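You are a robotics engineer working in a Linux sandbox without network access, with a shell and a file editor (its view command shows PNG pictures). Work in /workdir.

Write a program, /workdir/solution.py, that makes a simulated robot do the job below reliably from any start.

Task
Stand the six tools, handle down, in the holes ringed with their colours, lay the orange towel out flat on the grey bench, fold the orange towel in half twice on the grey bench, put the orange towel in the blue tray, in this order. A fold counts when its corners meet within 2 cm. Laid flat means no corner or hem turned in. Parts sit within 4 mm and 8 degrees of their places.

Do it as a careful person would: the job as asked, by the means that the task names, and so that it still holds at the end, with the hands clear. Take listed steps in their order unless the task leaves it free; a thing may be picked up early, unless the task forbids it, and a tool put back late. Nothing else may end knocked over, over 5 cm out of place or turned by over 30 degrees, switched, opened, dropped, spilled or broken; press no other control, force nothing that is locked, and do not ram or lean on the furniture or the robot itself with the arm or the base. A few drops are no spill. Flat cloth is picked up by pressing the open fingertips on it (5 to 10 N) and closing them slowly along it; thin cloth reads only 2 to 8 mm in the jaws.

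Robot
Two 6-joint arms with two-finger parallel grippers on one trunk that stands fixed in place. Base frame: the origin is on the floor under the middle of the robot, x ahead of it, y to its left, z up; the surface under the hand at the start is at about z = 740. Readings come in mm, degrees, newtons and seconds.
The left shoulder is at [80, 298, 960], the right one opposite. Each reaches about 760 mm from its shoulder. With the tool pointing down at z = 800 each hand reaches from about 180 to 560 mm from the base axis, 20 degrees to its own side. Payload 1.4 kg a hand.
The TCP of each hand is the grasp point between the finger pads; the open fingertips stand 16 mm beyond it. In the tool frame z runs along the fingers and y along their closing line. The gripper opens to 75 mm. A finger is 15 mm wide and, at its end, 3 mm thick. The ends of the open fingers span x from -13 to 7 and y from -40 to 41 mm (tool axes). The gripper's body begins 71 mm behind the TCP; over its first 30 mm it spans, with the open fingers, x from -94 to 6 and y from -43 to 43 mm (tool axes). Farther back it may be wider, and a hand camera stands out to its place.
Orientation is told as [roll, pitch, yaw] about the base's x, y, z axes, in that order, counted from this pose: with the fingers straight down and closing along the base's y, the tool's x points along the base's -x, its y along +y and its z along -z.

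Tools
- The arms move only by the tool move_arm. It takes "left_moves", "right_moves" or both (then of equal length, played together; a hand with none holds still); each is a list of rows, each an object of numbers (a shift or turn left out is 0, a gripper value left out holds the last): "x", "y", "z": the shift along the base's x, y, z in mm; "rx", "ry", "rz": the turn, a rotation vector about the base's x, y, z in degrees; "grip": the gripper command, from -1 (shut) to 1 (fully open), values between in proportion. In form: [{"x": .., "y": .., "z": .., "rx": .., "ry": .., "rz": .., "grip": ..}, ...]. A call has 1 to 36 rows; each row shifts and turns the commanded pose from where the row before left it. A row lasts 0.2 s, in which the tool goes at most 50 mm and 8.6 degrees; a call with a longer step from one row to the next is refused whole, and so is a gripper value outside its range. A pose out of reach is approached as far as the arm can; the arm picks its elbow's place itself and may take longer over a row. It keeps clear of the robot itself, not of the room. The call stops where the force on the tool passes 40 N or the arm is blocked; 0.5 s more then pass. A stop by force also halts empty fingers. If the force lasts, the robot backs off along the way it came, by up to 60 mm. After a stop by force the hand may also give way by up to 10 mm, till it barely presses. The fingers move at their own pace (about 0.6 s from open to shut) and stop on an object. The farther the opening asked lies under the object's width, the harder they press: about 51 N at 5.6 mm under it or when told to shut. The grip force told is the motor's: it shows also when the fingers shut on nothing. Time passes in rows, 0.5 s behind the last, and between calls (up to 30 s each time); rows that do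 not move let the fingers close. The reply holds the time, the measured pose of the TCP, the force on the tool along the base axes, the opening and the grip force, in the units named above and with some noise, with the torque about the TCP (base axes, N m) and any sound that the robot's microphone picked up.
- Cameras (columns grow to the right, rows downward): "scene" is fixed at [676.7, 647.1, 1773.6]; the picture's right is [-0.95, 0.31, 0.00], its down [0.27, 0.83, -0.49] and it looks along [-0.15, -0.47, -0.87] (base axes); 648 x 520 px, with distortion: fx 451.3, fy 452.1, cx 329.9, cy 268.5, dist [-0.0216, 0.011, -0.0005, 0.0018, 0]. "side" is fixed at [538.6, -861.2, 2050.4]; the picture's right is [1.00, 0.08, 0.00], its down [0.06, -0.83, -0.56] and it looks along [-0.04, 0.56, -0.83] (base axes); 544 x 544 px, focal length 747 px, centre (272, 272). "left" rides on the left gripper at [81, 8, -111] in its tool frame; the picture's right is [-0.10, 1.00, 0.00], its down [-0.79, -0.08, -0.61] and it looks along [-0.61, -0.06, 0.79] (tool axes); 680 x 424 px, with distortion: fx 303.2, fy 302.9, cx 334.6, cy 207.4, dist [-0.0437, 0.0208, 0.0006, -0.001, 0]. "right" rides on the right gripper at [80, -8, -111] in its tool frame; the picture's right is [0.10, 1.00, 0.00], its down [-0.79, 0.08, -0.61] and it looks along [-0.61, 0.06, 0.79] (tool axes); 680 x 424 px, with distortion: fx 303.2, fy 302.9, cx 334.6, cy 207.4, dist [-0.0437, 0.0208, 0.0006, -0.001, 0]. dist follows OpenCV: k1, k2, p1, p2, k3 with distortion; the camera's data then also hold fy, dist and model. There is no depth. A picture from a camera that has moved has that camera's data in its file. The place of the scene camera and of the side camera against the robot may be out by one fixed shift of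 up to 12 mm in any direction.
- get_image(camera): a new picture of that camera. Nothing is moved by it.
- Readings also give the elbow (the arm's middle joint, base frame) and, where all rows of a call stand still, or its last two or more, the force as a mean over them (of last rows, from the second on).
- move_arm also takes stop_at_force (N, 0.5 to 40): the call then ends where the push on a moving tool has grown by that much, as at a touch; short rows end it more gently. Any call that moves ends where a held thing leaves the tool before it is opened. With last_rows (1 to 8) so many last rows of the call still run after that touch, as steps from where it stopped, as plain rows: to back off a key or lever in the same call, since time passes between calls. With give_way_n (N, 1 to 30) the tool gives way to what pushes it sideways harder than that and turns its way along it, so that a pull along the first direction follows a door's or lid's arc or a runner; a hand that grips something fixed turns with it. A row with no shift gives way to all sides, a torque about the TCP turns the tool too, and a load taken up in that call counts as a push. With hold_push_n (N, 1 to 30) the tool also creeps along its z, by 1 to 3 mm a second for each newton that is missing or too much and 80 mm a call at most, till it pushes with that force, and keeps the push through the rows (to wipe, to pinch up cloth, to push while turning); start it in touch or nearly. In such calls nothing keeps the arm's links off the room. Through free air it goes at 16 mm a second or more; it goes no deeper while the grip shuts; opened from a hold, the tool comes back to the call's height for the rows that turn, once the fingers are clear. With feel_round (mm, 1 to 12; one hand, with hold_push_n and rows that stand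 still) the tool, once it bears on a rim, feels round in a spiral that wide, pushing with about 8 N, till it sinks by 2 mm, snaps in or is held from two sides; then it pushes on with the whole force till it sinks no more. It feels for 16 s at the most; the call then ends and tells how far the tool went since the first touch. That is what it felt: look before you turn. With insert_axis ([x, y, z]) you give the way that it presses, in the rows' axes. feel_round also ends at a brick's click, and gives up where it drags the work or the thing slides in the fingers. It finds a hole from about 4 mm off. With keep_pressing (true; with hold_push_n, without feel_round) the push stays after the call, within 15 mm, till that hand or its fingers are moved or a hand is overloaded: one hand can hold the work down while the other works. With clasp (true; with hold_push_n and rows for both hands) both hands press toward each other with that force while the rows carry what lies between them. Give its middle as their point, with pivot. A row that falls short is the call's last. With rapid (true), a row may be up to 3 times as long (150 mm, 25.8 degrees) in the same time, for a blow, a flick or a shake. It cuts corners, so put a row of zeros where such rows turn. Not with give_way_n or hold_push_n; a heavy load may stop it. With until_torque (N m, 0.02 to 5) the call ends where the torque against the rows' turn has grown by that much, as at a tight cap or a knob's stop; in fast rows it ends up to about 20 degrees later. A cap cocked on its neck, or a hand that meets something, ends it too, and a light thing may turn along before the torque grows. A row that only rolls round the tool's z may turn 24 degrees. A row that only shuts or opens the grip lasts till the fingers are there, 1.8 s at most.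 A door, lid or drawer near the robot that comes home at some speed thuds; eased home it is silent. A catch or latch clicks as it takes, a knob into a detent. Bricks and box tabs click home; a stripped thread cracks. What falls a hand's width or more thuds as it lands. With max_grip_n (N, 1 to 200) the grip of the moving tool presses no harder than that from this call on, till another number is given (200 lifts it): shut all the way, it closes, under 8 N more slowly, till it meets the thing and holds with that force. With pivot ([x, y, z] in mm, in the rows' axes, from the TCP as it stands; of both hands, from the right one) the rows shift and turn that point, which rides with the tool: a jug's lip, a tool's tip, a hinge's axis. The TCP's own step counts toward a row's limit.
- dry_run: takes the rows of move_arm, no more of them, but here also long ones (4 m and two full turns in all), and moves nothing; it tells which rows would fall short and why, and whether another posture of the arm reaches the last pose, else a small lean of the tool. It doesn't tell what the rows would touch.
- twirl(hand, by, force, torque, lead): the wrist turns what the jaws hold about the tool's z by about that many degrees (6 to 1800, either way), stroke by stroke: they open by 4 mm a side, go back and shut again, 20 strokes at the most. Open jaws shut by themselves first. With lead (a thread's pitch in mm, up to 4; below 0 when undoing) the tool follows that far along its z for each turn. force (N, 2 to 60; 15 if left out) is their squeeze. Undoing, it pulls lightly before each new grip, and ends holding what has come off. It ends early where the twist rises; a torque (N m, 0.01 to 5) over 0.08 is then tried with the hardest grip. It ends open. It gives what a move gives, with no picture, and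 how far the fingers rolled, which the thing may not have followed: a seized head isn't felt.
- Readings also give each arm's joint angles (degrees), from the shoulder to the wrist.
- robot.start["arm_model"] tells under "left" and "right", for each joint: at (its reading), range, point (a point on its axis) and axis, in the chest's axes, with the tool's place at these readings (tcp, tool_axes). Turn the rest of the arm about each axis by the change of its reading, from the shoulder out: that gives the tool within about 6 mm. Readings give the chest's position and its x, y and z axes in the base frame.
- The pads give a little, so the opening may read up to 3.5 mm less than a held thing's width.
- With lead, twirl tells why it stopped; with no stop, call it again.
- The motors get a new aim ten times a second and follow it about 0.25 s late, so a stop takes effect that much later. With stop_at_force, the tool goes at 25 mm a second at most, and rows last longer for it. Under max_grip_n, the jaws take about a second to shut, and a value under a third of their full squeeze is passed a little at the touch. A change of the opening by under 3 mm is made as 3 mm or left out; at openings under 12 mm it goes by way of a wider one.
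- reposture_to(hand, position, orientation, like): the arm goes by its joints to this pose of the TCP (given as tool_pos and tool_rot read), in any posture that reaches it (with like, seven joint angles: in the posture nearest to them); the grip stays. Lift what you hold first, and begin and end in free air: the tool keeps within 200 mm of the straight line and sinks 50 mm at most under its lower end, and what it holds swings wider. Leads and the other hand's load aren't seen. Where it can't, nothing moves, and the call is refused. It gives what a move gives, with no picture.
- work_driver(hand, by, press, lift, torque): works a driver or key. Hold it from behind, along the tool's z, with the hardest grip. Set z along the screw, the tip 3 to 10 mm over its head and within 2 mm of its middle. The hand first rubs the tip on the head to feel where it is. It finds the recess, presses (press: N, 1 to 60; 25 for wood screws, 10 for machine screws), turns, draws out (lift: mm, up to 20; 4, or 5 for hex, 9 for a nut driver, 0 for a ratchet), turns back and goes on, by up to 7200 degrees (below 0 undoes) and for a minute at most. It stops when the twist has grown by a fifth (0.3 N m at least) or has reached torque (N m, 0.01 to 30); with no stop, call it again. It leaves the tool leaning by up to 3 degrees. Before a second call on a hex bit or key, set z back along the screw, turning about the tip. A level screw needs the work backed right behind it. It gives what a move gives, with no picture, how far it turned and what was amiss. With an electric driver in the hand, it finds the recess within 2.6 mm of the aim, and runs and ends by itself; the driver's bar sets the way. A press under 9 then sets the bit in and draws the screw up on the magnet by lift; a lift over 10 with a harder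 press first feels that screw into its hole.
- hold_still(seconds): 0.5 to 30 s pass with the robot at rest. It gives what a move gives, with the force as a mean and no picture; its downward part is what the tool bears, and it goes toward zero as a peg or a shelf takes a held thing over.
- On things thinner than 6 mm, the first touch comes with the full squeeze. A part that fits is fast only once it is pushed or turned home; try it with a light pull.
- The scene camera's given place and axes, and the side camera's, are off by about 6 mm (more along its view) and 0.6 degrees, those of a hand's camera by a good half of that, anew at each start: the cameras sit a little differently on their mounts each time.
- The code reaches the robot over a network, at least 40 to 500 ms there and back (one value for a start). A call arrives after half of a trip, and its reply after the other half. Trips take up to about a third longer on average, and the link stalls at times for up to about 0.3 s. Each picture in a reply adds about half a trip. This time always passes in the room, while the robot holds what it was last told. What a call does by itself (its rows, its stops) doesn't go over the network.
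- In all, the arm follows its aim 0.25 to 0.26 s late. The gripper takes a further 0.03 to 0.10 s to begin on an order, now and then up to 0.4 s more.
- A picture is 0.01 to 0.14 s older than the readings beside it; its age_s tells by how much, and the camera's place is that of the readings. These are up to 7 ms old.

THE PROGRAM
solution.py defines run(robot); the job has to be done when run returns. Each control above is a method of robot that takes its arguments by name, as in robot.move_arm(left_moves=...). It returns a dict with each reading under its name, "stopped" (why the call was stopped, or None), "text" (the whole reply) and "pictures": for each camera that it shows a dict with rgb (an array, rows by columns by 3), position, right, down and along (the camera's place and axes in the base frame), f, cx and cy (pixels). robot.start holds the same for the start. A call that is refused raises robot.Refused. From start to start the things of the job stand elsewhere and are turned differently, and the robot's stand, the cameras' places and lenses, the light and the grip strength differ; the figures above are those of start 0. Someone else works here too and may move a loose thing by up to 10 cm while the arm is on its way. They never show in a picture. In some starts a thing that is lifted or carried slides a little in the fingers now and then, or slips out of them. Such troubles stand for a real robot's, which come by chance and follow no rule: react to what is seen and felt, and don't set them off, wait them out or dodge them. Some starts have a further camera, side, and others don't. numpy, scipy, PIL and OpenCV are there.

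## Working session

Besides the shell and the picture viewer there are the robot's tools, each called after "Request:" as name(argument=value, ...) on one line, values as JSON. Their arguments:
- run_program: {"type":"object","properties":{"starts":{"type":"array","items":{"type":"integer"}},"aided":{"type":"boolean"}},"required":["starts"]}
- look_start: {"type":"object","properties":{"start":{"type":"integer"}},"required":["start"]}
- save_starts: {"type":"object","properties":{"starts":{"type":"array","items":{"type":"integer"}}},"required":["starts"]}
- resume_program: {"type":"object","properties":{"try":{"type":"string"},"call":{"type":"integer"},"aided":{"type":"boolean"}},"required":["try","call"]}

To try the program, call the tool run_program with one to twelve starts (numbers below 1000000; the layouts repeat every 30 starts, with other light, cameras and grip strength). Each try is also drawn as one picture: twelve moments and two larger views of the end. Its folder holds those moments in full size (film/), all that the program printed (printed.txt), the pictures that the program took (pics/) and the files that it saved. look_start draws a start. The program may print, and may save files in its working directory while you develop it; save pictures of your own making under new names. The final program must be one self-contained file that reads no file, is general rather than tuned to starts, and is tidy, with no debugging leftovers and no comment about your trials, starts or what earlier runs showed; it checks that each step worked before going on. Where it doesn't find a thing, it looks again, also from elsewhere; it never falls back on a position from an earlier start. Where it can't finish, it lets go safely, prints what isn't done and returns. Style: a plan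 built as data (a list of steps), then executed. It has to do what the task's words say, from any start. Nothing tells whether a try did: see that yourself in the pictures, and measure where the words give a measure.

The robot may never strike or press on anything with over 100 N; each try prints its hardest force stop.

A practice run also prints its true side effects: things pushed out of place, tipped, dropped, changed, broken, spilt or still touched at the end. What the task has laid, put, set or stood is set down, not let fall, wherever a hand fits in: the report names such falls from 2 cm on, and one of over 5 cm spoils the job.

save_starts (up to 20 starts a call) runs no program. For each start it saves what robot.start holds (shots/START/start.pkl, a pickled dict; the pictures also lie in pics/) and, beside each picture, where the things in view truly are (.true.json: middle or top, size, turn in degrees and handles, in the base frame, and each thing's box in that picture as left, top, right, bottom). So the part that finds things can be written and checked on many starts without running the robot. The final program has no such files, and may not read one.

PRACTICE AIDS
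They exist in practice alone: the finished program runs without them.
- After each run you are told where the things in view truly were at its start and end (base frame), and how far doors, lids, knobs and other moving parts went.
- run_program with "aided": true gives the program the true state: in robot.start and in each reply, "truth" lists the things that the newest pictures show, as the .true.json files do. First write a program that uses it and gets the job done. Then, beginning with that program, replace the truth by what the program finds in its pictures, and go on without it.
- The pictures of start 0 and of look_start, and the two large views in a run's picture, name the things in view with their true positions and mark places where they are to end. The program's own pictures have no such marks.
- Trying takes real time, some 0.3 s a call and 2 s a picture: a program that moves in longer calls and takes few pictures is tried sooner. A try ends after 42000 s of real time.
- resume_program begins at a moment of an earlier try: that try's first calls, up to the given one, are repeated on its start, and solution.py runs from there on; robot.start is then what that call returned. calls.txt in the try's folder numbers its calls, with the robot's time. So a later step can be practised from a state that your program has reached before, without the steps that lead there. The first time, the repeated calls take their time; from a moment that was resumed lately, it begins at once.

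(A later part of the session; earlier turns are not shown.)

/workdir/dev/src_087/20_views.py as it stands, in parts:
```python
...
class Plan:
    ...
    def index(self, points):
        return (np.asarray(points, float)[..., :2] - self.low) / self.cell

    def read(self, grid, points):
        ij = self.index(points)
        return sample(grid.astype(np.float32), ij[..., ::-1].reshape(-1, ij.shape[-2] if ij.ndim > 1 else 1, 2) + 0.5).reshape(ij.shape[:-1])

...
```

```bash
cd /workdir; cat > dev/x2.py <<'EOF'
import sys,re,glob,numpy as np,json
np.set_printoptions(precision=0,suppress=True,linewidth=200)
num=lambda s:[float(x) for x in re.findall(r'-?\d+\.?\d*',s)]
res=[]
for run in sys.argv[1:]:
  for d in sorted(glob.glob(f'/workdir/runs/{run}_start*')):
    rows=[];pend=None
    for l in open(d+'/log.txt'):
        m=re.match(r'\s*([\d.]+) #(\d+)\s+(\S+)(.*)',l)
        if not m: continue
        t,n,key,rest=m.groups()
        if key=='TOWARD': pend=np.array(num(rest.split('|')[0])[1:3]),np.array(json.loads(rest.split('|')[1].split()[0]))
        elif key=='slab' and pend:
            wp,c0=pend; pend=None; c1=np.array(json.loads(rest.split('|')[1].split()[0]))
            o=c0[:,0].argsort()[:2]; o=o[np.argsort(-c0[o,1])]
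            rows.append(np.hstack([np.hstack([c0[k]-[*wp,740],c1[k]-[*wp,740]]) for k in o]))
    if rows:
        rows=np.array(rows); print(d[-3:]); 
        for r in rows: print('   L',r[:3],r[3:6],'R',r[6:9],r[9:])
        if len(rows)>2: res.append((rows-np.median(rows,0))*np.sqrt(len(rows)/(len(rows)-1)))
res=np.vstack(res); np.set_printoptions(precision=1); print(res.std(0)); print(np.percentile(abs(res),68,axis=0))
EOF
python3 dev/x2.py 087; python3 dev/s2.py 087 | cut -c1-200
```

```text
240
   L [ 35. 123.   6.] [  8. 137.   3.] R [  34. -131.   22.] [  14. -146.   16.]
   L [ 37. 116.  14.] [ 11. 140.   3.] R [  32. -129.   26.] [   4. -147.   17.]
   L [ 35. 115.  17.] [ 11. 142.  14.] R [  34. -125.   10.] [  -4. -137.    3.]
   L [ 38. 113.  11.] [ 12. 140.   3.] R [  32. -125.   23.] [  10. -145.   19.]
   L [ 33. 114.  15.] [ 17. 128.   3.] R [  29. -127.    8.] [  10. -143.    3.]
   L [ 38. 109.  10.] [  0. 134.   3.] R [  32. -123.   13.] [   5. -144.    3.]
   L [ 35. 113.  12.] [  2. 141.   3.] R [  30. -123.   11.] [   4. -145.    3.]
241
   L [ 40. 118.   8.] [ 19. 140.   3.] R [  35. -126.    8.] [  13. -146.   13.]
   L [ 43. 118.   6.] [ 19. 144.   3.] R [  39. -126.   18.] [  19. -144.   13.]
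242
   L [ 38. 120.  17.] [ 22. 128.   8.] R [  20. -130.   37.] [ -16. -158.   14.]
   L [ 36. 119.  11.] [ 16. 130.   7.] R [  24. -136.   14.] [  -5. -155.    3.]
   L [ 34. 121.  10.] [  4. 147.   3.] R [  22. -136.   18.] [   6. -141.   14.]
243
   L [ 47. 120.  12.] [ 18. 143.   3.] R [  44. -129.   27.] [  23. -145.   15.]
   L [ 40. 119.  13.] [ 17. 141.   3.] R [  38. -130.    9.] [  15. -147.    3.]
   L [ 49. 114.  12.] [ 33. 134.   8.] R [  39. -128.   26.] [  11. -149.   17.]
   L [ 35. 116.  11.] [ 18. 136.   3.] R [  42. -131.   13.] [  28. -146.   10.]
   L [ 43. 123.  23.] [ 29. 133.  10.] R [  40. -130.   29.] [   8. -155.   14.]
245
   L [ 30. 129.   2.] [ -1. 140.   3.] R [  32. -122.   17.] [  10. -143.   14.]
   L [ 30. 132.  18.] [  5. 155.   3.] R [  34. -121.   16.] [  20. -133.    7.]
   L [ 31. 126.   9.] [ 10. 148.   5.] R [  32. -123.   23.] [  14. -138.   17.]
   L [ 32. 127.  16.] [ 21. 141.  14.] R [  32. -123.   26.] [   7. -140.   17.]
246
   L [ 28. 121.   9.] [  6. 138.   8.] R [  34. -131.   13.] [  13. -150.    3.]
   L [ 35. 118.  10.] [ 20. 132.   7.] R [  27. -132.   25.] [  -2. -152.   16.]
   L [ 29. 129.  16.] [ 21. 137.   9.] R [  16. -120.   37.] [ -11. -154.    3.]
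   L [ 33. 126.  24.] [  4. 144.   9.] R [  28. -130.   13.] [   3. -148.    3.]
247
   L [ 50. 129.  15.] [ 33. 135.   6.] R [  37. -134.   24.] [  13. -152.   13.]
   L [ 43. 123.  20.] [ 24. 131.   5.] R [  46. -146.   15.] [   2. -158.   12.]
   L [ 43. 120.  16.] [ 16. 142.   9.] R [  40. -135.   18.] [  25. -145.   11.]
   L [ 50. 134.  17.] [ 30. 141.   9.] R [  44. -139.   23.] [  19. -147.    8.]
248
   L [ 41. 127.  18.] [ 26. 138.   8.] R [  40. -134.   19.] [  22. -148.   11.]
   L [23. 65. 26.] [ 14. 146.  10.] R [  45. -119.   14.] [  16. -143.    3.]
   L [ 42. 118.  22.] [ 21. 134.  12.] R [  39. -130.   11.] [   8. -154.    3.]
   L [ 38. 122.   6.] [ 13. 143.   3.] R [  44. -140.   20.] [  20. -143.   15.]
   L [ 42. 120.   6.] [ 17. 131.   8.] R [  37. -130.   18.] [  18. -150.   11.]
249
   L [ 42. 119.  13.] [ -1. 137.   3.] R [  47. -135.   23.] [  22. -146.   10.]
   L [ 44. 119.  13.] [ 14. 145.   3.] R [  42. -128.    6.] [  23. -143.    3.]
   L [ 45. 122.  23.] [ 15. 140.   9.] R [  42. -131.   11.] [  17. -149.    3.]
251
   L [ 32. 115.  11.] [  5. 141.   3.] R [  17. -139.   35.] [  -4. -150.   14.]
   L [ 39. 120.  23.] [ 17. 138.  12.] R [  20. -141.   13.] [  -2. -151.    3.]
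   L [ 42. 113.  32.] [ 16. 128.   6.] R [  22. -142.   14.] [ -10. -163.    3.]
   L [ 33. 116.  10.] [ 13. 136.   3.] R [  24. -144.   28.] [  -1. -154.    4.]
254
   L [ 48. 119.   9.] [ 29. 137.   3.] R [  40. -131.   24.] [  20. -147.   17.]
   L [ 48. 116.   9.] [ 19. 141.   3.] R [  45. -135.   27.] [  17. -148.   13.]
   L [ 45. 115.  11.] [ 18. 140.   3.] R [  43. -132.   27.] [  17. -148.   16.]
255
   L [ 48. 117.  23.] [ 14. 142.  12.] R [  50. -125.    9.] [  25. -145.    3.]
   L [ 50. 124.  21.] [ 31. 137.   7.] R [  49. -131.   23.] [  30. -148.   17.]
   L [ 53. 135.   3.] [  4. 136.   4.] R [  52. -121.   29.] [  10. -152.   16.]
[ 4.4 10.1  7.2  8.6  6.   3.7  3.4  4.4  8.8  7.5  4.9  6.8]
[3.5 3.7 6.3 9.7 5.6 1.7 2.4 2.9 7.3 7.7 3.7 4. ]
FOLD 1
087:240  R1 D held L[20,-27] 4.2 R[24,25] 4.7 miss L[0,-2] R[0,0] gap 234>246 | down A[-34,-5,37] B[-42,21,53] | end A[1,3,9] B[-1,11,9]
087:240  R0 D held L[21,-21] 5.2 R[23,26] 3.9 miss L[-1,-2] R[1,1] gap 230>251 | down A[-41,6,42] B[-40,21,21] | end A[-4,17,3] B[-17,17,12]
087:240  R1 D held L[20,-23] 4.4 R[24,23] 6.2 miss L[2,-1] R[0,1] gap 242>251 | down A[-35,9,21] B[-52,17,45] | end A[3,9,13] B[7,16,6]
087:240  R0 D held L[21,-24] 4.2 R[16,23] 3.9 miss L[0,-3] R[0,2] gap 239>251 | down A[-47,17,28] B[-33,27,19] | end A[-10,15,19] B[4,22,17]
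087:241  R1 D held L[22,-22] 4.6 R[22,22] 4.6 miss L[2,-4] R[2,2] gap 239>254 | down A[-36,2,26] B[-32,14,24] | end A[0,8,19] B[13,16,14]
087:241  R0 D held L[23,-21] 4.2 R[24,20] 4.3 miss L[3,-4] R[2,3] gap 241>258 | down A[-38,6,18] B[-40,14,29] | end A[0,7,16] B[4,9,16]
087:242  R0 D held L[22,-23] 6.6 R[20,22] 3.8 miss L[0,0] R[0,0] gap 241>248 | down A[-35,5,37] B[-44,37,43] | end A[1,14,6] B[17,20,3]
087:242  R1 D held L[20,-26] 4.2 R[25,23] 4.9 miss L[-2,-3] R[0,2] gap 227>248 | down A[-30,-4,42] B[-44,18,19] | end A[5,1,18] B[-6,13,23]
087:242  R0 D held L[23,-21] 4.5 R[20,24] 3.8 miss L[0,-2] R[0,2] gap 241>252 | down A[-39,11,16] B[-40,23,40] | end A[-15,9,25] B[-1,19,11]
087:243  R0 D held L[23,-25] 4.2 R[23,26] 5.1 miss L[1,-1] R[-1,0] gap 230>246 | down A[-36,5,15] B[-52,27,44] | end A[-2,9,18] B[4,15,8]
087:243  R1 D held L[23,-22] 3.8 R[20,24] 4.2 miss L[-1,1] R[0,1] gap 239>253 | down A[-33,-8,49] B[-45,16,22] | end A[8,3,10] B[10,19,20]
087:243  R0 D held L[22,-24] 6.1 R[20,22] 7.7 miss L[-1,-1] R[0,2] gap 240>254 | down A[-41,7,23] B[-37,17,40] | end A[1,6,10] B[-1,12,10]
087:243  R1 D held L[21,-25] 4.5 R[21,22] 6.4 miss L[0,-3] R[1,2] gap 230>253 | down A[-39,-2,31] B[-36,14,39] | end A[0,6,17] B[6,15,10]
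087:243  R1 D held L[19,-21] 8.3 R[19,21] 4.8 miss L[0,-2] R[0,1] gap 246>257 | down A[-38,-3,34] B[-44,35,50] | end A[-7,5,6] B[0,18,9]
087:245  R0 D held L[22,-26] 6.3 R[23,23] 4.3 miss L[1,-1] R[1,1] gap 235>247 | down A[-45,6,19] B[-45,30,48] | end A[-7,7,14] B[4,19,11]
087:245  R1 D held L[21,-26] 5.2 R[23,22] 4.0 miss L[0,-2] R[1,2] gap 233>253 | down A[-41,-19,48] B[-43,22,40] | end A[-4,3,10] B[-2,14,10]
087:245  R0 D held L[22,-24] 4.1 R[26,22] 4.4 miss L[1,0] R[0,1] gap 240>250 | down A[-39,9,20] B[-55,26,43] | end A[-2,10,12] B[7,14,4]
087:245  R1 D held L[26,-22] 4.0 R[27,25] 4.7 miss L[1,-1] R[1,1] gap 236>249 | down A[-36,4,46] B[-49,22,34] | end A[5,7,7] B[8,41,7]
087:246  R1 D held L[24,-27] 4.0 R[24,24] 4.6 miss L[2,-1] R[4,3] gap 233>249 | down A[-34,3,17] B[-36,30,33] | end A[-4,7,15] B[1,23,9]
087:246  R0 D held L[22,-26] 4.3 R[22,24] 4.0 miss L[1,-1] R[0,1] gap 233>246 | down A[-39,2,41] B[-49,22,47] | end A[0,4,8] B[6,23,6]
087:246  R1 D held L[23,-21] 6.3 R[21,21] 4.0 miss L[1,-1] R[2,2] gap 244>255 | down A[-45,11,45] B[-35,23,19] | end A[-12,14,7] B[5,26,21]
087:247  R0 D held L[22,-22] 6.9 R[24,23] 2.6 miss L[1,-1] R[1,0] gap 242>252 | down A[-40,8,30] B[-44,22,46] | end A[-2,9,15] B[-9,13,9]
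087:247  R1 D held L[23,-23] 4.3 R[20,21] 4.0 miss L[0,-1] R[1,0] gap 239>253 | down A[-39,11,26] B[-41,30,39] | end A[2,7,9] B[8,14,11]
087:247  R0 D held L[25,-24] 4.0 R[22,21] 4.3 miss L[0,-1] R[2,1] gap 242>251 | down A[-39,-7,27] B[-43,23,26] | end A[0,5,18] B[9,19,15]
087:247  R1 D held L[21,-20] 4.0 R[21,26] 3.6 miss L[-2,-4] R[-1,3] gap 229>254 | down A[-41,16,25] B[-45,20,41] | end A[-6,10,8] B[-17,14,8]
087:248  R0 D held L[21,-23] 4.4 R[23,26] 4.1 miss L[1,-2] R[0,2] gap 237>249 | down A[-37,3,35] B[-39,27,24] | end A[-3,14,8] B[7,23,9]
087:248  R1 D held L[22,-22] 4.1 R[23,24] 4.1 miss L[0,-4] R[1,4] gap 231>254 | down A[-45,6,43] B[-42,22,20] | end A[-13,11,5] B[-2,21,22]
087:248  R0 D held L[25,-23] 4.1 R[22,23] 3.7 miss L[1,-2] R[1,1] gap 230>252 | down A[-49,5,16] B[-47,31,42] | end A[-8,10,11] B[-8,18,9]
087:248  R1 D held L[20,-23] 6.1 R[23,24] 4.1 miss L[0,-3] R[2,0] gap 240>250 | down A[-37,6,22] B[-44,29,41] | end A[2,1,11] B[-11,7,9]
087:249  R1 D held L[24,-23] 5.5 R[23,25] 2.5 miss L[0,-2] R[0,2] gap 238>255 | down A[-41,9,18] B[-44,20,45] | end A[-2,13,10] B[5,19,8]
087:249  R0 N held L[22,-20] 4.6 R[22,21] 3.9 miss L[1,-2] R[7,6] gap 239>262 | down A[-43,10,18] B[-38,17,18] | end A[-27,17,19] B[6,25,15]
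087:249  R1 D held L[19,-23] 4.6 R[22,22] 3.9 miss L[0,0] R[-2,0] gap 243>257 | down A[-37,2,33] B[-48,12,28] | end A[-7,3,15] B[-15,16,25]
087:251  R1 D held L[21,-25] 4.3 R[21,22] 4.7 miss L[1,0] R[1,0] gap 239>247 | down A[-36,9,24] B[-45,27,48] | end A[5,7,13] B[-1,11,9]
087:251  R0 D held L[20,-24] 4.0 R[17,21] 4.0 miss L[0,-1] R[1,1] gap 239>252 | down A[-41,9,43] B[-43,23,22] | end A[-10,8,6] B[-6,19,22]
087:251  R1 D held L[19,-24] 4.3 R[23,23] 4.0 miss L[1,-2] R[1,1] gap 236>250 | down A[-35,4,42] B[-43,21,21] | end A[0,12,7] B[0,22,26]
087:251  R0 D held L[22,-20] 4.0 R[20,23] 4.3 miss L[1,-1] R[-2,2] gap 242>253 | down A[-38,14,19] B[-45,19,22] | end A[-13,13,25] B[10,20,13]
087:254  R0 D held L[21,-22] 6.2 R[22,23] 3.4 miss L[-1,-1] R[0,1] gap 240>253 | down A[-40,12,22] B[-44,35,42] | end A[1,13,14] B[8,18,9]
087:254  R1 D held L[20,-24] 4.0 R[21,25] 2.8 miss L[-1,0] R[1,1] gap 237>250 | down A[-43,13,22] B[-43,27,47] | end A[-6,11,17] B[-3,19,10]
087:254  R0 D held L[18,-25] 4.0 R[24,21] 7.1 miss L[0,0] R[1,0] gap 239>254 | down A[-41,1,40] B[-47,20,46] | end A[-5,11,13] B[-11,12,9]
087:255  R0 D held L[22,-20] 4.2 R[21,26] 4.2 miss L[2,-1] R[2,1] gap 242>254 | down A[-39,-3,48] B[-30,23,19] | end A[0,13,6] B[-1,22,27]
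087:255  R1 D held L[19,-22] 7.3 R[17,23] 4.5 miss L[3,-2] R[1,1] gap 242>256 | down A[-60,14,36] B[-44,26,39] | end A[-4,8,6] B[14,17,3]
087:255  R0 D held L[22,-22] 4.2 R[19,22] 4.2 miss L[2,-1] R[0,2] gap 245>258 | down A[-48,9,20] B[-42,23,45] | end A[-9,7,15] B[0,14,9]
FOLD 2
087:240  R0 D held L[46,-29] 8.8 R[43,23] 8.8 miss L[1,-1] R[1,1] gap 147>151 | down B2[-24,21,49] B1[-32,13,35] | end A2[17,10] B2[20,7,11] B1[23,14,31]
087:241  R1 N held L[40,-24] 8.8 R[43,25] 6.6 miss L[0,-2] R[2,1] gap 133>141 | down B2[-20,-3,63] B1[-28,16,36] | end A2[12,-3] B2[28,-7,13] B1[-8,3,31]
087:241  R0 N held L[45,-25] 7.6 R[40,25] 7.6 miss L[2,-1] R[1,1] gap 147>155 | down B2[-28,23,60] B1[-38,10,34] | end A2[6,-1] B2[28,5,3] B1[-5,11,54]
087:242  R0 D held L[49,-32] 8.0 R[39,23] 5.9 miss L[0,-1] R[2,0] gap 140>148 | down B2[-28,10,53] B1[-35,21,27] | end A2[6,-2] B2[5,-7,19] B1[-5,9,31]
087:242  R0 D held L[40,-22] 12.9 R[40,22] 6.6 miss L[0,-1] R[1,0] gap 155>160 | down B2[-35,0,41] B1[-38,-1,34] | end A2[6,4] B2[0,1,21] B1[-9,-4,28]
087:243  R1 D held L[42,-26] 9.9 R[42,24] 11.2 miss L[-1,-1] R[0,1] gap 131>139 | down B2[-35,-2,58] B1[-41,10,34] | end A2[5,-8] B2[5,-10,15] B1[-7,5,35]
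087:245  R1 D held L[50,-33] 7.8 R[40,23] 8.2 miss L[1,-1] R[-1,1] gap 121>129 | down B2[-31,0,28] B1[-44,7,27] | end A2[7,-6] B2[-19,-6,19] B1[-6,-6,29]
087:246  R0 D held L[43,-27] 10.2 R[39,22] 7.3 miss L[0,0] R[5,3] gap 139>147 | down B2[-30,5,49] B1[-37,7,24] | end A2[7,0] B2[3,-3,22] B1[-31,0,20]
087:247  R0 D held L[42,-26] 10.9 R[44,24] 6.6 miss L[1,-2] R[1,1] gap 135>143 | down B2[-29,-2,53] B1[-34,17,31] | end A2[6,-3] B2[10,-4,12] B1[-10,8,33]
087:247  R1 D held L[43,-26] 8.9 R[38,23] 7.3 miss L[2,1] R[0,1] gap 150>158 | down B2[-24,18,57] B1[-35,14,30] | end A2[11,4] B2[20,13,21] B1[2,6,25]
087:248  R0 D held L[42,-27] 11.6 R[45,24] 6.5 miss L[0,0] R[2,0] gap 148>156 | down B2[-24,17,51] B1[-28,11,45] | end A2[13,8] B2[10,8,16] B1[-12,2,20]
087:249  R1 D held L[42,-25] 10.8 R[38,23] 5.8 miss L[-1,-2] R[1,1] gap 144>152 | down B2[-25,17,54] B1[-30,8,40] | end A2[14,-1] B2[14,1,17] B1[0,1,25]
087:249  R1 D held L[41,-27] 9.7 R[38,21] 8.7 miss L[-1,-1] R[0,1] gap 152>160 | down B2[-34,9,63] B1[-46,-1,32] | end A2[4,10] B2[9,12,15] B1[-7,0,26]
087:254  R0 D held L[41,-24] 12.1 R[42,21] 8.7 miss L[-1,-2] R[1,1] gap 139>147 | down B2[-25,-4,56] B1[-32,4,28] | end A2[15,0] B2[20,-1,19] B1[9,2,28]
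087:255  R0 D held L[44,-24] 11.9 R[41,22] 7.3 miss L[0,-2] R[-1,1] gap 144>152 | down B2[-28,2,39] B1[-32,11,38] | end A2[12,0] B2[7,-2,13] B1[0,-1,30]
```

```bash
cd /workdir; python3 dev/s2.py 084 085 086 087 > /tmp/s2.txt; cat > dev/x3.py <<'EOF'
import re,json,numpy as np
from scipy.spatial.distance import pdist
L=open('/tmp/s2.txt').read().split('FOLD 2')[1].strip().split('\n')
G=np.stack(np.meshgrid(np.arange(-30,31),np.arange(-30,31)),-1).reshape(-1,2)
out=[]
for l in L:
    e=l.split('| end')[1]; v=[json.loads(x) for x in re.findall(r'\[.*?\]',e)]
    P=np.array([[0,0],v[0][:2],v[1][:2],v[2][:2]],float)
    if pdist(P).max()>60: continue
    f=lambda m,g:min((pdist(P+np.outer(m,s)).max(),tuple(s)) for s in g)
    a=f([0,0,1,1],G[G[:,1]==0]); b=f([0,0,1,1],G); c=f([0,0,0,1],G)
    out.append([pdist(P).max(),a[0],b[0],c[0],*a[1][:1],*b[1],*P[1],*P[2],*P[3]])
    print(l[:8],e,'| now %.0f xshift %.0f (%d) xy %.0f %s B1 %.0f'%(out[-1][0],a[0],a[1][0],b[0],tuple(map(int,b[1])),c[0]))
out=np.array(out); np.set_printoptions(precision=2,suppress=True,linewidth=200)
print(len(out),(out[:,:4]<=20).mean(0),(out[:,:4]<=17).mean(0)); print(out.mean(0)); print(out.std(0))
EOF
python3 dev/x3.py
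```

```text
084:150   A2[14,0] B2[16,-3,12] B1[-2,4,31] | now 19 xshift 19 (-2) xy 19 (-3, -7) B1 16
084:152   A2[7,1] B2[9,4,20] B1[-9,2,21] | now 18 xshift 18 (-2) xy 18 (-2, -3) B1 10
084:155   A2[-7,-2] B2[6,-4,22] B1[-16,-5,29] | now 22 xshift 22 (-5) xy 22 (-6, 4) B1 13
084:156   A2[16,2] B2[11,-3,15] B1[9,3,26] | now 16 xshift 16 (-9) xy 16 (-9, -3) B1 16
084:157   A2[11,-2] B2[8,-3,21] B1[-5,-4,24] | now 16 xshift 13 (4) xy 13 (3, 1) B1 11
084:159   A2[12,-3] B2[11,-1,20] B1[-1,3,24] | now 14 xshift 13 (2) xy 13 (1, -3) B1 12
084:162   A2[4,2] B2[9,-1,21] B1[-9,-4,24] | now 18 xshift 18 (-4) xy 18 (-5, 3) B1 9
084:163   A2[11,-1] B2[-1,-10,18] B1[-2,-6,26] | now 15 xshift 11 (6) xy 11 (2, 5) B1 15
084:164   A2[11,0] B2[13,5,19] B1[-8,7,20] | now 21 xshift 21 (0) xy 21 (-2, -9) B1 14
084:165   A2[2,-2] B2[3,1,24] B1[-17,-8,23] | now 22 xshift 22 (-2) xy 22 (-2, 0) B1 3
084:165   A2[8,0] B2[-3,-14,9] B1[-16,-7,24] | now 25 xshift 16 (10) xy 15 (10, 3) B1 18
084:167   A2[8,-1] B2[10,11,22] B1[-8,2,23] | now 20 xshift 20 (-3) xy 20 (-4, -5) B1 15
085:121   A2[12,0] B2[13,-4,15] B1[-6,0,23] | now 19 xshift 19 (-1) xy 19 (-1, -4) B1 14
085:124   A2[10,-3] B2[15,-5,19] B1[-1,-1,25] | now 16 xshift 16 (-5) xy 16 (-5, -6) B1 16
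085:124   A2[8,-2] B2[7,-2,18] B1[-7,25,38] | now 31 xshift 30 (1) xy 30 (-15, -25) B1 8
085:130   A2[1,-14] B2[5,-10,21] B1[-17,-10,24] | now 22 xshift 22 (-2) xy 22 (-3, 1) B1 14
085:131   A2[5,-1] B2[5,-10,14] B1[-14,-9,29] | now 21 xshift 19 (2) xy 19 (0, 7) B1 11
085:131   A2[4,-2] B2[10,0,13] B1[-8,0,30] | now 18 xshift 18 (-5) xy 18 (-6, -2) B1 10
085:132   A2[12,1] B2[14,-8,17] B1[1,-4,25] | now 16 xshift 14 (-2) xy 14 (-2, 2) B1 16
085:132   A2[9,4] B2[12,0,18] B1[-2,-5,25] | now 15 xshift 15 (0) xy 15 (-3, 4) B1 12
085:133   A2[13,4] B2[21,2,18] B1[4,14,36] | now 21 xshift 21 (-9) xy 21 (-11, -15) B1 21
085:134   A2[6,-1] B2[32,7,15] B1[16,4,23] | now 33 xshift 16 (-25) xy 16 (-26, -8) B1 33
085:134   A2[9,12] B2[11,1,27] B1[-3,-6,27] | now 22 xshift 19 (7) xy 16 (-2, 11) B1 15
085:136   A2[8,-1] B2[29,1,15] B1[7,-1,31] | now 29 xshift 22 (-21) xy 22 (-21, -2) B1 29
085:186   A2[6,6] B2[21,5,15] B1[1,24,42] | now 28 xshift 28 (-14) xy 28 (-22, -23) B1 22
085:186   A2[8,-1] B2[23,-8,16] B1[8,0,24] | now 24 xshift 17 (-16) xy 17 (-17, -1) B1 24
085:189   A2[4,-2] B2[24,3,18] B1[2,1,26] | now 24 xshift 22 (-19) xy 22 (-20, -5) B1 24
085:189   A2[0,2] B2[20,1,17] B1[0,3,27] | now 20 xshift 20 (-19) xy 20 (-20, -3) B1 20
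085:195   A2[10,2] B2[19,-15,3] B1[9,-7,33] | now 24 xshift 17 (-11) xy 13 (-11, 5) B1 24
085:199   A2[12,4] B2[8,-8,23] B1[-6,-2,37] | now 19 xshift 15 (4) xy 15 (3, 4) B1 13
086:210   A2[7,-3] B2[13,3,21] B1[-4,-4,23] | now 18 xshift 18 (-7) xy 18 (-7, -2) B1 13
086:210   A2[5,19] B2[-5,9,30] B1[-26,-5,18] | now 39 xshift 25 (24) xy 25 (8, 14) B1 20
086:212   A2[-7,-12] B2[-5,-2,14] B1[-21,-2,32] | now 21 xshift 16 (6) xy 16 (5, 2) B1 14
086:213   A2[6,-15] B2[7,-18,8] B1[-12,-14,29] | now 19 xshift 19 (-1) xy 19 (-1, 0) B1 19
086:213   A2[0,-9] B2[8,2,18] B1[-17,8,32] | now 26 xshift 26 (-2) xy 26 (-8, -14) B1 14
086:213   A2[8,3] B2[5,-2,23] B1[-11,-1,22] | now 19 xshift 16 (4) xy 16 (3, 3) B1 9
086:215   A2[13,2] B2[13,6,14] B1[4,4,26] | now 14 xshift 13 (-4) xy 13 (-4, -4) B1 14
086:216   A2[7,-3] B2[21,-1,21] B1[-2,0,33] | now 23 xshift 23 (-13) xy 23 (-14, -4) B1 21
086:217   A2[11,-1] B2[12,6,20] B1[8,2,26] | now 13 xshift 11 (-7) xy 11 (-8, -4) B1 13
086:220   A2[16,3] B2[20,7,10] B1[3,11,32] | now 21 xshift 18 (-3) xy 17 (-4, -12) B1 21
086:223   A2[4,-3] B2[12,12,21] B1[-7,7,30] | now 20 xshift 20 (-5) xy 20 (-8, -15) B1 17
086:228   A2[10,3] B2[16,1,20] B1[1,14,36] | now 20 xshift 20 (-7) xy 20 (-10, -16) B1 16
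087:240   A2[17,10] B2[20,7,11] B1[23,14,31] | now 27 xshift 20 (-22) xy 20 (-22, -2) B1 21
087:241   A2[12,-3] B2[28,-7,13] B1[-8,3,31] | now 37 xshift 37 (-16) xy 37 (-17, -11) B1 29
087:241   A2[6,-1] B2[28,5,3] B1[-5,11,54] | now 34 xshift 34 (-20) xy 34 (-22, -18) B1 28
087:242   A2[6,-2] B2[5,-7,19] B1[-5,9,31] | now 19 xshift 19 (-4) xy 19 (-7, -11) B1 9
087:242   A2[6,4] B2[0,1,21] B1[-9,-4,28] | now 17 xshift 10 (9) xy 10 (5, 6) B1 7
087:243   A2[5,-8] B2[5,-10,15] B1[-7,5,35] | now 19 xshift 19 (-2) xy 19 (-6, -9) B1 11
087:245   A2[7,-6] B2[-19,-6,19] B1[-6,-6,29] | now 26 xshift 13 (13) xy 13 (13, 0) B1 26
087:246   A2[7,0] B2[3,-3,22] B1[-31,0,20] | now 38 xshift 34 (4) xy 34 (4, -3) B1 8
087:247   A2[6,-3] B2[10,-4,12] B1[-10,8,33] | now 23 xshift 23 (-4) xy 23 (-7, -14) B1 11
087:247   A2[11,4] B2[20,13,21] B1[2,6,25] | now 24 xshift 19 (-10) xy 19 (-10, -5) B1 24
087:248   A2[13,8] B2[10,8,16] B1[-12,2,20] | now 26 xshift 23 (3) xy 23 (3, 0) B1 15
087:249   A2[14,-1] B2[14,1,17] B1[0,1,25] | now 14 xshift 14 (0) xy 14 (0, -2) B1 14
087:249   A2[4,10] B2[9,12,15] B1[-7,0,26] | now 20 xshift 20 (-6) xy 20 (-8, 4) B1 15
087:254   A2[15,0] B2[20,-1,19] B1[9,2,28] | now 20 xshift 15 (-8) xy 15 (-9, -2) B1 20
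087:255   A2[12,0] B2[7,-2,13] B1[0,-1,30] | now 12 xshift 12 (1) xy 12 (0, 1) B1 12
57 [0.46 0.67 0.67 0.72] [0.21 0.35 0.39 0.67]
[21.76 19.3  19.11 16.15 -3.81 -5.79 -3.37  7.98 -0.04 11.54 -0.67 -4.39  1.46]
[5.99 5.48 5.6  6.13 9.08 8.54 7.71 4.89 5.59 9.18 6.81 9.59 7.49]
```

```bash
cd /workdir; grep -n "TROUBLE\|REPLY" runs/087_start*/log.txt | grep -v "missed" | cut -c1-250; cat dev/v.py | head -40
```

```text
runs/087_start240/log.txt:656:1448.1 #614   REPLY {'left hand out of reach, approached as far as the arm can': "row 2 (row 2: the arm can't take that pose from this posture; short by 6.0 mm and 0.0 degrees)"}
runs/087_start241/log.txt:237: 607.7 #255 TROUBLE the towel is not in the right hand | [[474,-171,743],[468,-173,772],[505,-179,744],[488,-174,745]] 0.28 
runs/087_start241/log.txt:520:1325.1 #540 TROUBLE the left hand cannot get at the towel | [[341,-47,745],[308,-247,931],[520,1,743],[557,-38,745]] 0.44 
runs/087_start241/log.txt:635:1684.0 #674 TROUBLE the left hand cannot get at the towel | [[462,61,743],[446,86,743],[414,-87,743],[339,-215,815]] 0.33 
runs/087_start241/log.txt:639:1703.0 #679 TROUBLE it does not come to lie flat | [[524,-194,743],[583,-57,743],[371,-90,743],[484,-89,827]] 0.24 
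runs/087_start242/log.txt:248: 476.3 #242 TROUBLE the towel is not in the right hand | [[420,-486,752],[407,-485,758],[422,-470,767],[422,-481,747]] 0.27 
runs/087_start242/log.txt:268: 524.3 #262 TROUBLE the left hand cannot get at the towel | [[235,-175,789],[250,-170,802],[263,-177,827],[242,-190,776]] 0.11 
runs/087_start242/log.txt:367: 760.9 #372   REPLY {'stopped': 'stopped in row 9 (right hand): the held thing left the tool; the commanded pose is now the measured one'}
runs/087_start242/log.txt:368: 760.9 #372 TROUBLE the towel is not in the right hand | [[519,-36,759],[435,68,896],[622,215,748],[613,-78,746]] 0.39 
runs/087_start243/log.txt:625:1182.0 #584   REPLY {'left hand out of reach, approached as far as the arm can': 'row 1 (row 1: the arm would meet the other arm; short by 6.0 mm and 2.0 degrees)'}
runs/087_start243/log.txt:627:1188.5 #588   REPLY {'left hand out of reach, approached as far as the arm can': 'row 10 (row 10: the arm would meet the other arm; short by 3.0 mm and 0.0 degrees)'}
runs/087_start243/log.txt:631:1197.7 #595   REPLY {'left hand out of reach, approached as far as the arm can': 'row 6 (row 6: the arm would meet the other arm; short by 3.0 mm and 0.0 degrees)'}
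runs/087_start243/log.txt:632:1200.0 #597   REPLY {'left hand out of reach, approached as far as the arm can': 'row 1 (row 1: the arm would meet the other arm; short by 9.0 mm and 1.0 degrees)'}
runs/087_start243/log.txt:633:1202.2 #599   REPLY {'left hand out of reach, approached as far as the arm can': 'row 1 (row 1: the arm would meet the other arm; short by 12.0 mm and 2.0 degrees)'}
runs/087_start243/log.txt:637:1211.3 #605   REPLY {'left hand out of reach, approached as far as the arm can': 'row 11 (row 11: the arm would meet the other arm; short by 6.0 mm and 0.0 degrees)'}
runs/087_start245/log.txt:102: 266.8 #114 TROUBLE the left hand cannot get at the towel | [[384,132,744],[291,-135,749],[597,-206,747],[594,43,796]] 0.7 
runs/087_start246/log.txt:598:1265.3 #587 TROUBLE the towel is not in the left hand | [[528,142,743],[499,-148,743],[474,-89,778],[516,155,746]] 0.52 
runs/087_start246/log.txt:693:1535.8 #695 TROUBLE the towel does not hang out | [[517,-49,756],[479,-260,752],[514,-210,983],[622,-203,788]] 0.16 
runs/087_start246/log.txt:697:1550.7 #699 TROUBLE it does not come to lie flat | [[478,113,754],[425,-58,761],[460,-17,781],[529,-20,742]] 0.19 
runs/087_start247/log.txt:775:1500.4 #756 TROUBLE it does not come to lie flat | [[592,82,754],[596,-203,759],[292,-224,743],[303,72,749]] 0.76 
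runs/087_start248/log.txt:189: 423.4 #199   REPLY {'left hand out of reach, approached as far as the arm can': 'row 6 (row 6: the arm would meet the other arm; short by 3.0 mm and 0.0 degrees)'}
runs/087_start248/log.txt:190: 425.9 #201   REPLY {'left hand out of reach, approached as far as the arm can': 'row 1 (row 1: the arm would meet the other arm; short by 6.0 mm and 1.0 degrees)'}
runs/087_start248/log.txt:191: 428.3 #203   REPLY {'left hand out of reach, approached as far as the arm can': 'row 1 (row 1: the arm would meet the other arm; short by 8.0 mm and 2.0 degrees)'}
runs/087_start248/log.txt:195: 440.1 #211   REPLY {'left hand out of reach, approached as far as the arm can': 'row 6 (row 6: the arm would meet the other arm; short by 3.0 mm and 0.0 degrees)'}
runs/087_start248/log.txt:196: 442.0 #213   REPLY {'left hand out of reach, approached as far as the arm can': 'row 1 (row 1: the arm would meet the other arm; short by 8.0 mm and 1.0 degrees)'}
runs/087_start248/log.txt:197: 444.4 #215   REPLY {'left hand out of reach, approached as far as the arm can': 'row 1 (row 1: the arm would meet the other arm; short by 11.0 mm and 2.0 degrees)'}
runs/087_start248/log.txt:201: 453.2 #221   REPLY {'left hand out of reach, approached as far as the arm can': 'row 6 (row 6: the arm would meet the other arm; short by 3.0 mm and 0.0 degrees)'}
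runs/087_start248/log.txt:202: 455.6 #223   REPLY {'left hand out of reach, approached as far as the arm can': 'row 1 (row 1: the arm would meet the other arm; short by 8.0 mm and 1.0 degrees)'}
runs/087_start248/log.txt:203: 457.6 #225   REPLY {'left hand out of reach, approached as far as the arm can': 'row 1 (row 1: the arm would meet the other arm; short by 12.0 mm and 2.0 degrees)'}
runs/087_start248/log.txt:207: 467.7 #232   REPLY {'left hand out of reach, approached as far as the arm can': 'row 6 (row 6: the arm would meet the other arm; short by 3.0 mm and 0.0 degrees)'}
runs/087_start248/log.txt:208: 469.6 #234   REPLY {'left hand out of reach, approached as far as the arm can': 'row 1 (row 1: the arm would meet the other arm; short by 10.0 mm and 2.0 degrees)'}
runs/087_start248/log.txt:209: 472.3 #236   REPLY {'stopped': 'stopped in row 2 (left hand): the held thing left the tool; the commanded pose is now the measured one', 'left hand out of reach, approached as far as the arm can': 'row 1 (row 1: the arm
runs/087_start248/log.txt:210: 473.3 #237   REPLY {'left hand out of reach, approached as far as the arm can': 'row 1 (row 1: the arm would meet the other arm; short by 15.0 mm and 3.0 degrees)'}
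runs/087_start248/log.txt:211: 475.2 #239   REPLY {'left hand out of reach, approached as far as the arm can': 'row 1 (row 1: the arm would meet the other arm; short by 13.0 mm and 3.0 degrees)'}
runs/087_start248/log.txt:212: 477.1 #241   REPLY {'left hand out of reach, approached as far as the arm can': 'row 1 (row 1: the arm would meet the other arm; short by 13.0 mm and 3.0 degrees)'}
runs/087_start248/log.txt:213: 479.0 #243   REPLY {'left hand out of reach, approached as far as the arm can': 'row 1 (row 1: the arm would meet the other arm; short by 14.0 mm and 3.0 degrees)'}
runs/087_start248/log.txt:214: 480.9 #245   REPLY {'left hand out of reach, approached as far as the arm can': 'row 1 (row 1: the arm would meet the other arm; short by 25.0 mm and 5.0 degrees)'}
runs/087_start249/log.txt:276: 591.1 #274   REPLY {'stopped': 'stopped in row 7 (right hand): the held thing left the tool; the commanded pose is now the measured one'}
runs/087_start249/log.txt:277: 591.1 #274 TROUBLE the towel is not in the right hand | [[381,-58,743],[496,-221,751],[358,-217,749],[369,-151,748]] 0.3 
runs/087_start249/log.txt:301: 652.4 #300 TROUBLE the towel is not in view | [[351,-345,806],[339,-142,743],[455,-137,745],[368,-224,761]] 0.24 
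runs/087_start249/log.txt:592:1305.0 #599   REPLY {'stopped': 'stopped in row 33 (left hand): the arm was blocked; the commanded pose is now the measured one'}
runs/087_start249/log.txt:593:1306.1 #600 TROUBLE an arm does not get through | [[287,-179,745],[581,-154,751],[583,-145,752],[302,-167,762]] 0.52 
runs/087_start251/log.txt:322: 690.7 #319 TROUBLE the towel is not in the left hand | [[517,88,743],[491,-204,743],[471,-157,776],[506,95,748]] 0.51 
runs/087_start251/log.txt:342: 747.6 #343 TROUBLE the towel is not in the right hand | [[489,56,743],[416,-117,743],[573,-36,768],[507,-102,758]] 0.19
runs/087_start251/log.txt:405: 914.5 #417 TROUBLE the left hand cannot get at the towel | [[406,126,743],[393,156,743],[445,-193,743],[350,-234,807]] 0.44 
runs/087_start251/log.txt:425: 971.1 #442 TROUBLE the towel is not in the right hand | [[479,-74,741],[481,-64,741],[533,-114,758],[506,-78,754]] 0.2
runs/087_start254/log.txt:238: 492.9 #240   REPLY {'stopped': 'stopped in row 4 (right hand): the held thing left the tool; the commanded pose is now the measured one'}
runs/087_start254/log.txt:239: 492.9 #240 TROUBLE the towel is not in the right hand | [[479,-124,749],[484,-125,758],[472,-121,761],[463,-123,743]] 0.27 
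runs/087_start254/log.txt:269: 566.8 #273 TROUBLE the towel is not in the left hand | [[309,-40,743],[323,-145,743],[270,-189,912],[244,-60,743]] 0.24 
runs/087_start254/log.txt:726:1515.1 #713 TROUBLE it does not come to lie flat | [[277,122,746],[265,-163,756],[650,-216,743],[680,77,743]] 0.99 
runs/087_start255/log.txt:451: 956.6 #461   REPLY {'stopped': 'stopped in row 4 (right hand): the force on the tool passed its limit at 40 N (the readings are from after the stop); the commanded pose is now the measured one'}
runs/087_start255/log.txt:696:1382.2 #677 TROUBLE the right hand cannot get at the towel | [[588,129,799],[631,-150,743],[631,58,743],[593,111,787]] 0.25
runs/087_start255/log.txt:768:1569.5 #760 TROUBLE it does not come to lie flat | [[308,141,747],[300,-155,744],[615,-162,749],[608,126,743]] 0.76 
import sys,re,glob,numpy as np
run=sys.argv[1]
dirs=sorted(glob.glob(f'/workdir/runs/{run}_start*'),key=lambda d:int(d.split('start')[-1]))
if len(sys.argv)>2: dirs=[f'/workdir/runs/{run}_start{s}' for s in sys.argv[2:]]
num=lambda s:[float(x) for x in re.findall(r'-?\d+\.?\d*',s)]
for d in dirs:
    out=[]; last=None; wp=np.zeros(2)
    for l in open(d+'/log.txt'):
        m=re.match(r'\s*([\d.]+) #(\d+)\s+(\S+)(.*)',l)
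        if not m: continue
        t,n,key,rest=m.groups(); head,_,c=rest.partition('|'); c=num(c); C=np.array(c[:12]).reshape(4,3) if len(c)>=12 else None; v=num(head)
        if key=='workplace': wp=np.array(v[:2])
        if key=='tip':
            p=np.array(num(head.split('seen')[1])); dist=np.linalg.norm(C[:,:2]-p[:2],axis=1) if C is not None else np.zeros(1)
            last='%s%d:%d/f%.2f'%(head.split()[0][0].upper(),dist.argmin(),dist.min(),p[4])
        if key=='shut': out.append((last or 'pinch')+'/w'+','.join('%.1f'%w for w in v[6::7])); last=None
        if key=='trail': out.append('trail%d'%v[-1])
        if key=='stretch': out.append('S%d>%d'%(v[0],v[1]))
        if key=='flaps': out.append('flaps')
        if key in('AWAY','TOWARD') and C is not None:
            o=C[np.argsort(C[:,0])]; o=o[:2] if key=='AWAY' else o[2:]; o=o[np.argsort(-o[:,1])]
            out.append('%s%d(%d,%d w%d z%d %d%%)'%(key[0],v[0],*(o[:,0]-wp[0]),np.linalg.norm(o[0,:2]-o[1,:2]),o[:,2].max()-740,100*c[12]))
        if key=='SIDE': out.append('Y'+re.sub(r'[ .]+',' ',head.strip()))
        if key=='UNFLAT': out.append('|'+str(re.search(r'open (\S+)',l) and re.search(r'open (\S+)',l)[1]))
        if key=='TROUBLE': out.append('!'+head.strip()[:45]+'!\n   ')
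        if key=='REPLY': out.append('REPLY'+head[:70])
        if key=='wall': out.append('tray')
        if key in('NOT','DONE'): out.append('<%s #%s t%d %s>\n   '%(key,n,float(t),re.search(r'open (\S+) top (\S+)',l) and '%s %s %s'%re.search(r'open (\S+) top (\S+) pairs (.*?\])',l).groups()))
    print(d.split('start')[-1]+':',' '.join(out).replace('!\n    <','! <').rstrip())
```

```bash
cd /workdir; cat > dev/x4.py <<'EOF'
import sys,re,glob,numpy as np,json
num=lambda s:[float(x) for x in re.findall(r'-?\d+\.?\d*',s)]
for run in sys.argv[1:]:
  for d in sorted(glob.glob(f'/workdir/runs/{run}_start*')):
    out=''
    for l in open(d+'/log.txt'):
        m=re.match(r'\s*([\d.]+) #(\d+)\s+(\S+)(.*)',l)
        if not m: continue
        t,n,key,rest=m.groups()
        if key=='stretch': span=num(rest)[1]
        if key=='flaps':
            h,c=rest.split('|'); C=np.array(json.loads(c.split()[0])); v=int(h.split()[0]); wp=num(h.split('[')[1])[0]
            tips=eval(h[h.index('[('):]); tip=min(tips,key=lambda t:400*t[1]-t[0][0]); far=np.sort(C[:,0])[2:]-wp
            e=np.hypot(*(C[:,:2]-tip[0]).T).min()
            out+=' [v%d far %d,%d tip %d f%.2f e%d]'%(v,*far,tip[0][0]-wp,tip[1],e)
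        if key=='AWAY' and out: print(d[-3:],t,'span %d'%span,out,'A',rest.split()[-1]); out=''
        if key=='TROUBLE' and out and 'missed' not in rest: print(d[-3:],t,'span %d'%span,out,'!',rest[:40]); out=''
EOF
python3 dev/x4.py 087
```

```text
240 230.5 span 450  [v1 far 110,232 tip 230 f0.03 e7] A 0.76
241 279.5 span 462  [v0 far 63,139 tip 174 f0.20 e55] [v0 far 64,175 tip 176 f0.17 e62] [v1 far 65,201 tip 192 f0.17 e9] A 0.75
241 948.9 span 448  [v1 far 118,217 tip 188 f0.09 e30] [v0 far 136,223 tip 216 f0.09 e8] A 0.72
241 1684.0 span 448  [v1 far 119,175 tip 168 f0.14 e8] [v1 far 138,181 tip 156 f0.08 e98] [v1 far 142,181 tip 150 f0.13 e96] !  the left hand cannot get at the towel |
242 175.5 span 457  [v0 far 131,244 tip 249 f0.06 e11] A 0.75
242 708.8 span 460  [v1 far 205,222 tip 225 f0.04 e8] A 0.81
242 952.1 span 454  [v0 far 135,168 tip 181 f0.17 e15] [v0 far 135,199 tip 213 f0.15 e16] A 0.77
243 177.8 span 447  [v1 far 151,224 tip 215 f0.18 e10] A 0.77
243 791.2 span 461  [v1 far 204,267 tip 261 f0.07 e6] A 0.75
245 231.9 span 462  [v1 far 205,245 tip 177 f0.05 e96] [v0 far 201,249 tip 219 f0.13 e46] A 0.69
245 1135.7 span 434  [v0 far 132,179 tip 183 f0.04 e8] [v1 far 128,191 tip 193 f0.02 e10] [v1 far 130,192 tip 193 f0.04 e9] A 0.44
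245 1284.3 span 457  [v0 far 57,249 tip 199 f0.04 e50] [v0 far 57,243 tip 213 f0.11 e49] A 0.75
246 190.7 span 445  [v1 far 192,247 tip 248 f0.09 e1] A 0.45
246 349.7 span 461  [v1 far 127,202 tip 204 f0.10 e2] [v1 far 149,201 tip 204 f0.05 e3] [v1 far 129,144 tip 188 f0.13 e65] A 0.7
246 963.5 span 420  [v0 far 124,179 tip 182 f0.22 e4] [v0 far 139,180 tip 186 f0.16 e105] [v1 far 126,223 tip 220 f0.14 e3] A 0.6
247 194.3 span 455  [v0 far 180,240 tip 233 f0.08 e7] A 0.75
247 1008.6 span 456  [v0 far 54,266 tip 253 f0.05 e13] A 0.74
247 1497.1 span 459  [v0 far 75,242 tip 227 f0.09 e15] A 0.75
248 219.8 span 457  [v0 far 217,238 tip 233 f0.09 e5] A 0.71
248 1204.4 span 459  [v1 far 200,209 tip 199 f0.14 e10] [v0 far 118,138 tip 179 f0.27 e63] [v1 far 177,211 tip 201 f0.12 e10] A 0.74
249 239.8 span 462  [v1 far 202,258 tip 186 f0.05 e88] [v0 far 121,261 tip 188 f0.07 e90] [v1 far 204,260 tip 186 f0.07 e90] A 0.74
249 897.4 span 425  [v0 far 148,244 tip 221 f0.17 e27] A 0.61
251 217.9 span 453  [v0 far 127,197 tip 208 f0.01 e17] A 0.72
251 914.5 span 406  [v1 far 126,153 tip 168 f0.06 e25] [v0 far 129,159 tip 172 f0.02 e18] [v1 far 136,155 tip 168 f0.12 e24] !  the left hand cannot get at the towel |
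251 1154.7 span 465  [v1 far 49,257 tip 252 f0.08 e13] A 0.76
254 208.4 span 453  [v0 far 136,237 tip 231 f0.03 e7] A 0.79
254 762.3 span 457  [v0 far 106,229 tip 213 f0.04 e16] A 0.76
254 1391.2 span 445  [v1 far 202,210 tip 187 f0.05 e23] [v1 far 192,211 tip 187 f0.01 e24] [v0 far 199,224 tip 205 f0.10 e19] A 0.75
255 204.5 span 453  [v0 far 146,215 tip 205 f0.02 e10] [v1 far 211,218 tip 199 f0.07 e12] [v0 far 191,213 tip 203 f0.04 e10] A 0.73
255 813.6 span 409  [v1 far 130,244 tip 231 f0.08 e13] A 0.58
255 1565.8 span 458  [v0 far 78,153 tip 191 f0.12 e104] [v0 far 87,279 tip 261 f0.04 e18] A 0.75
```

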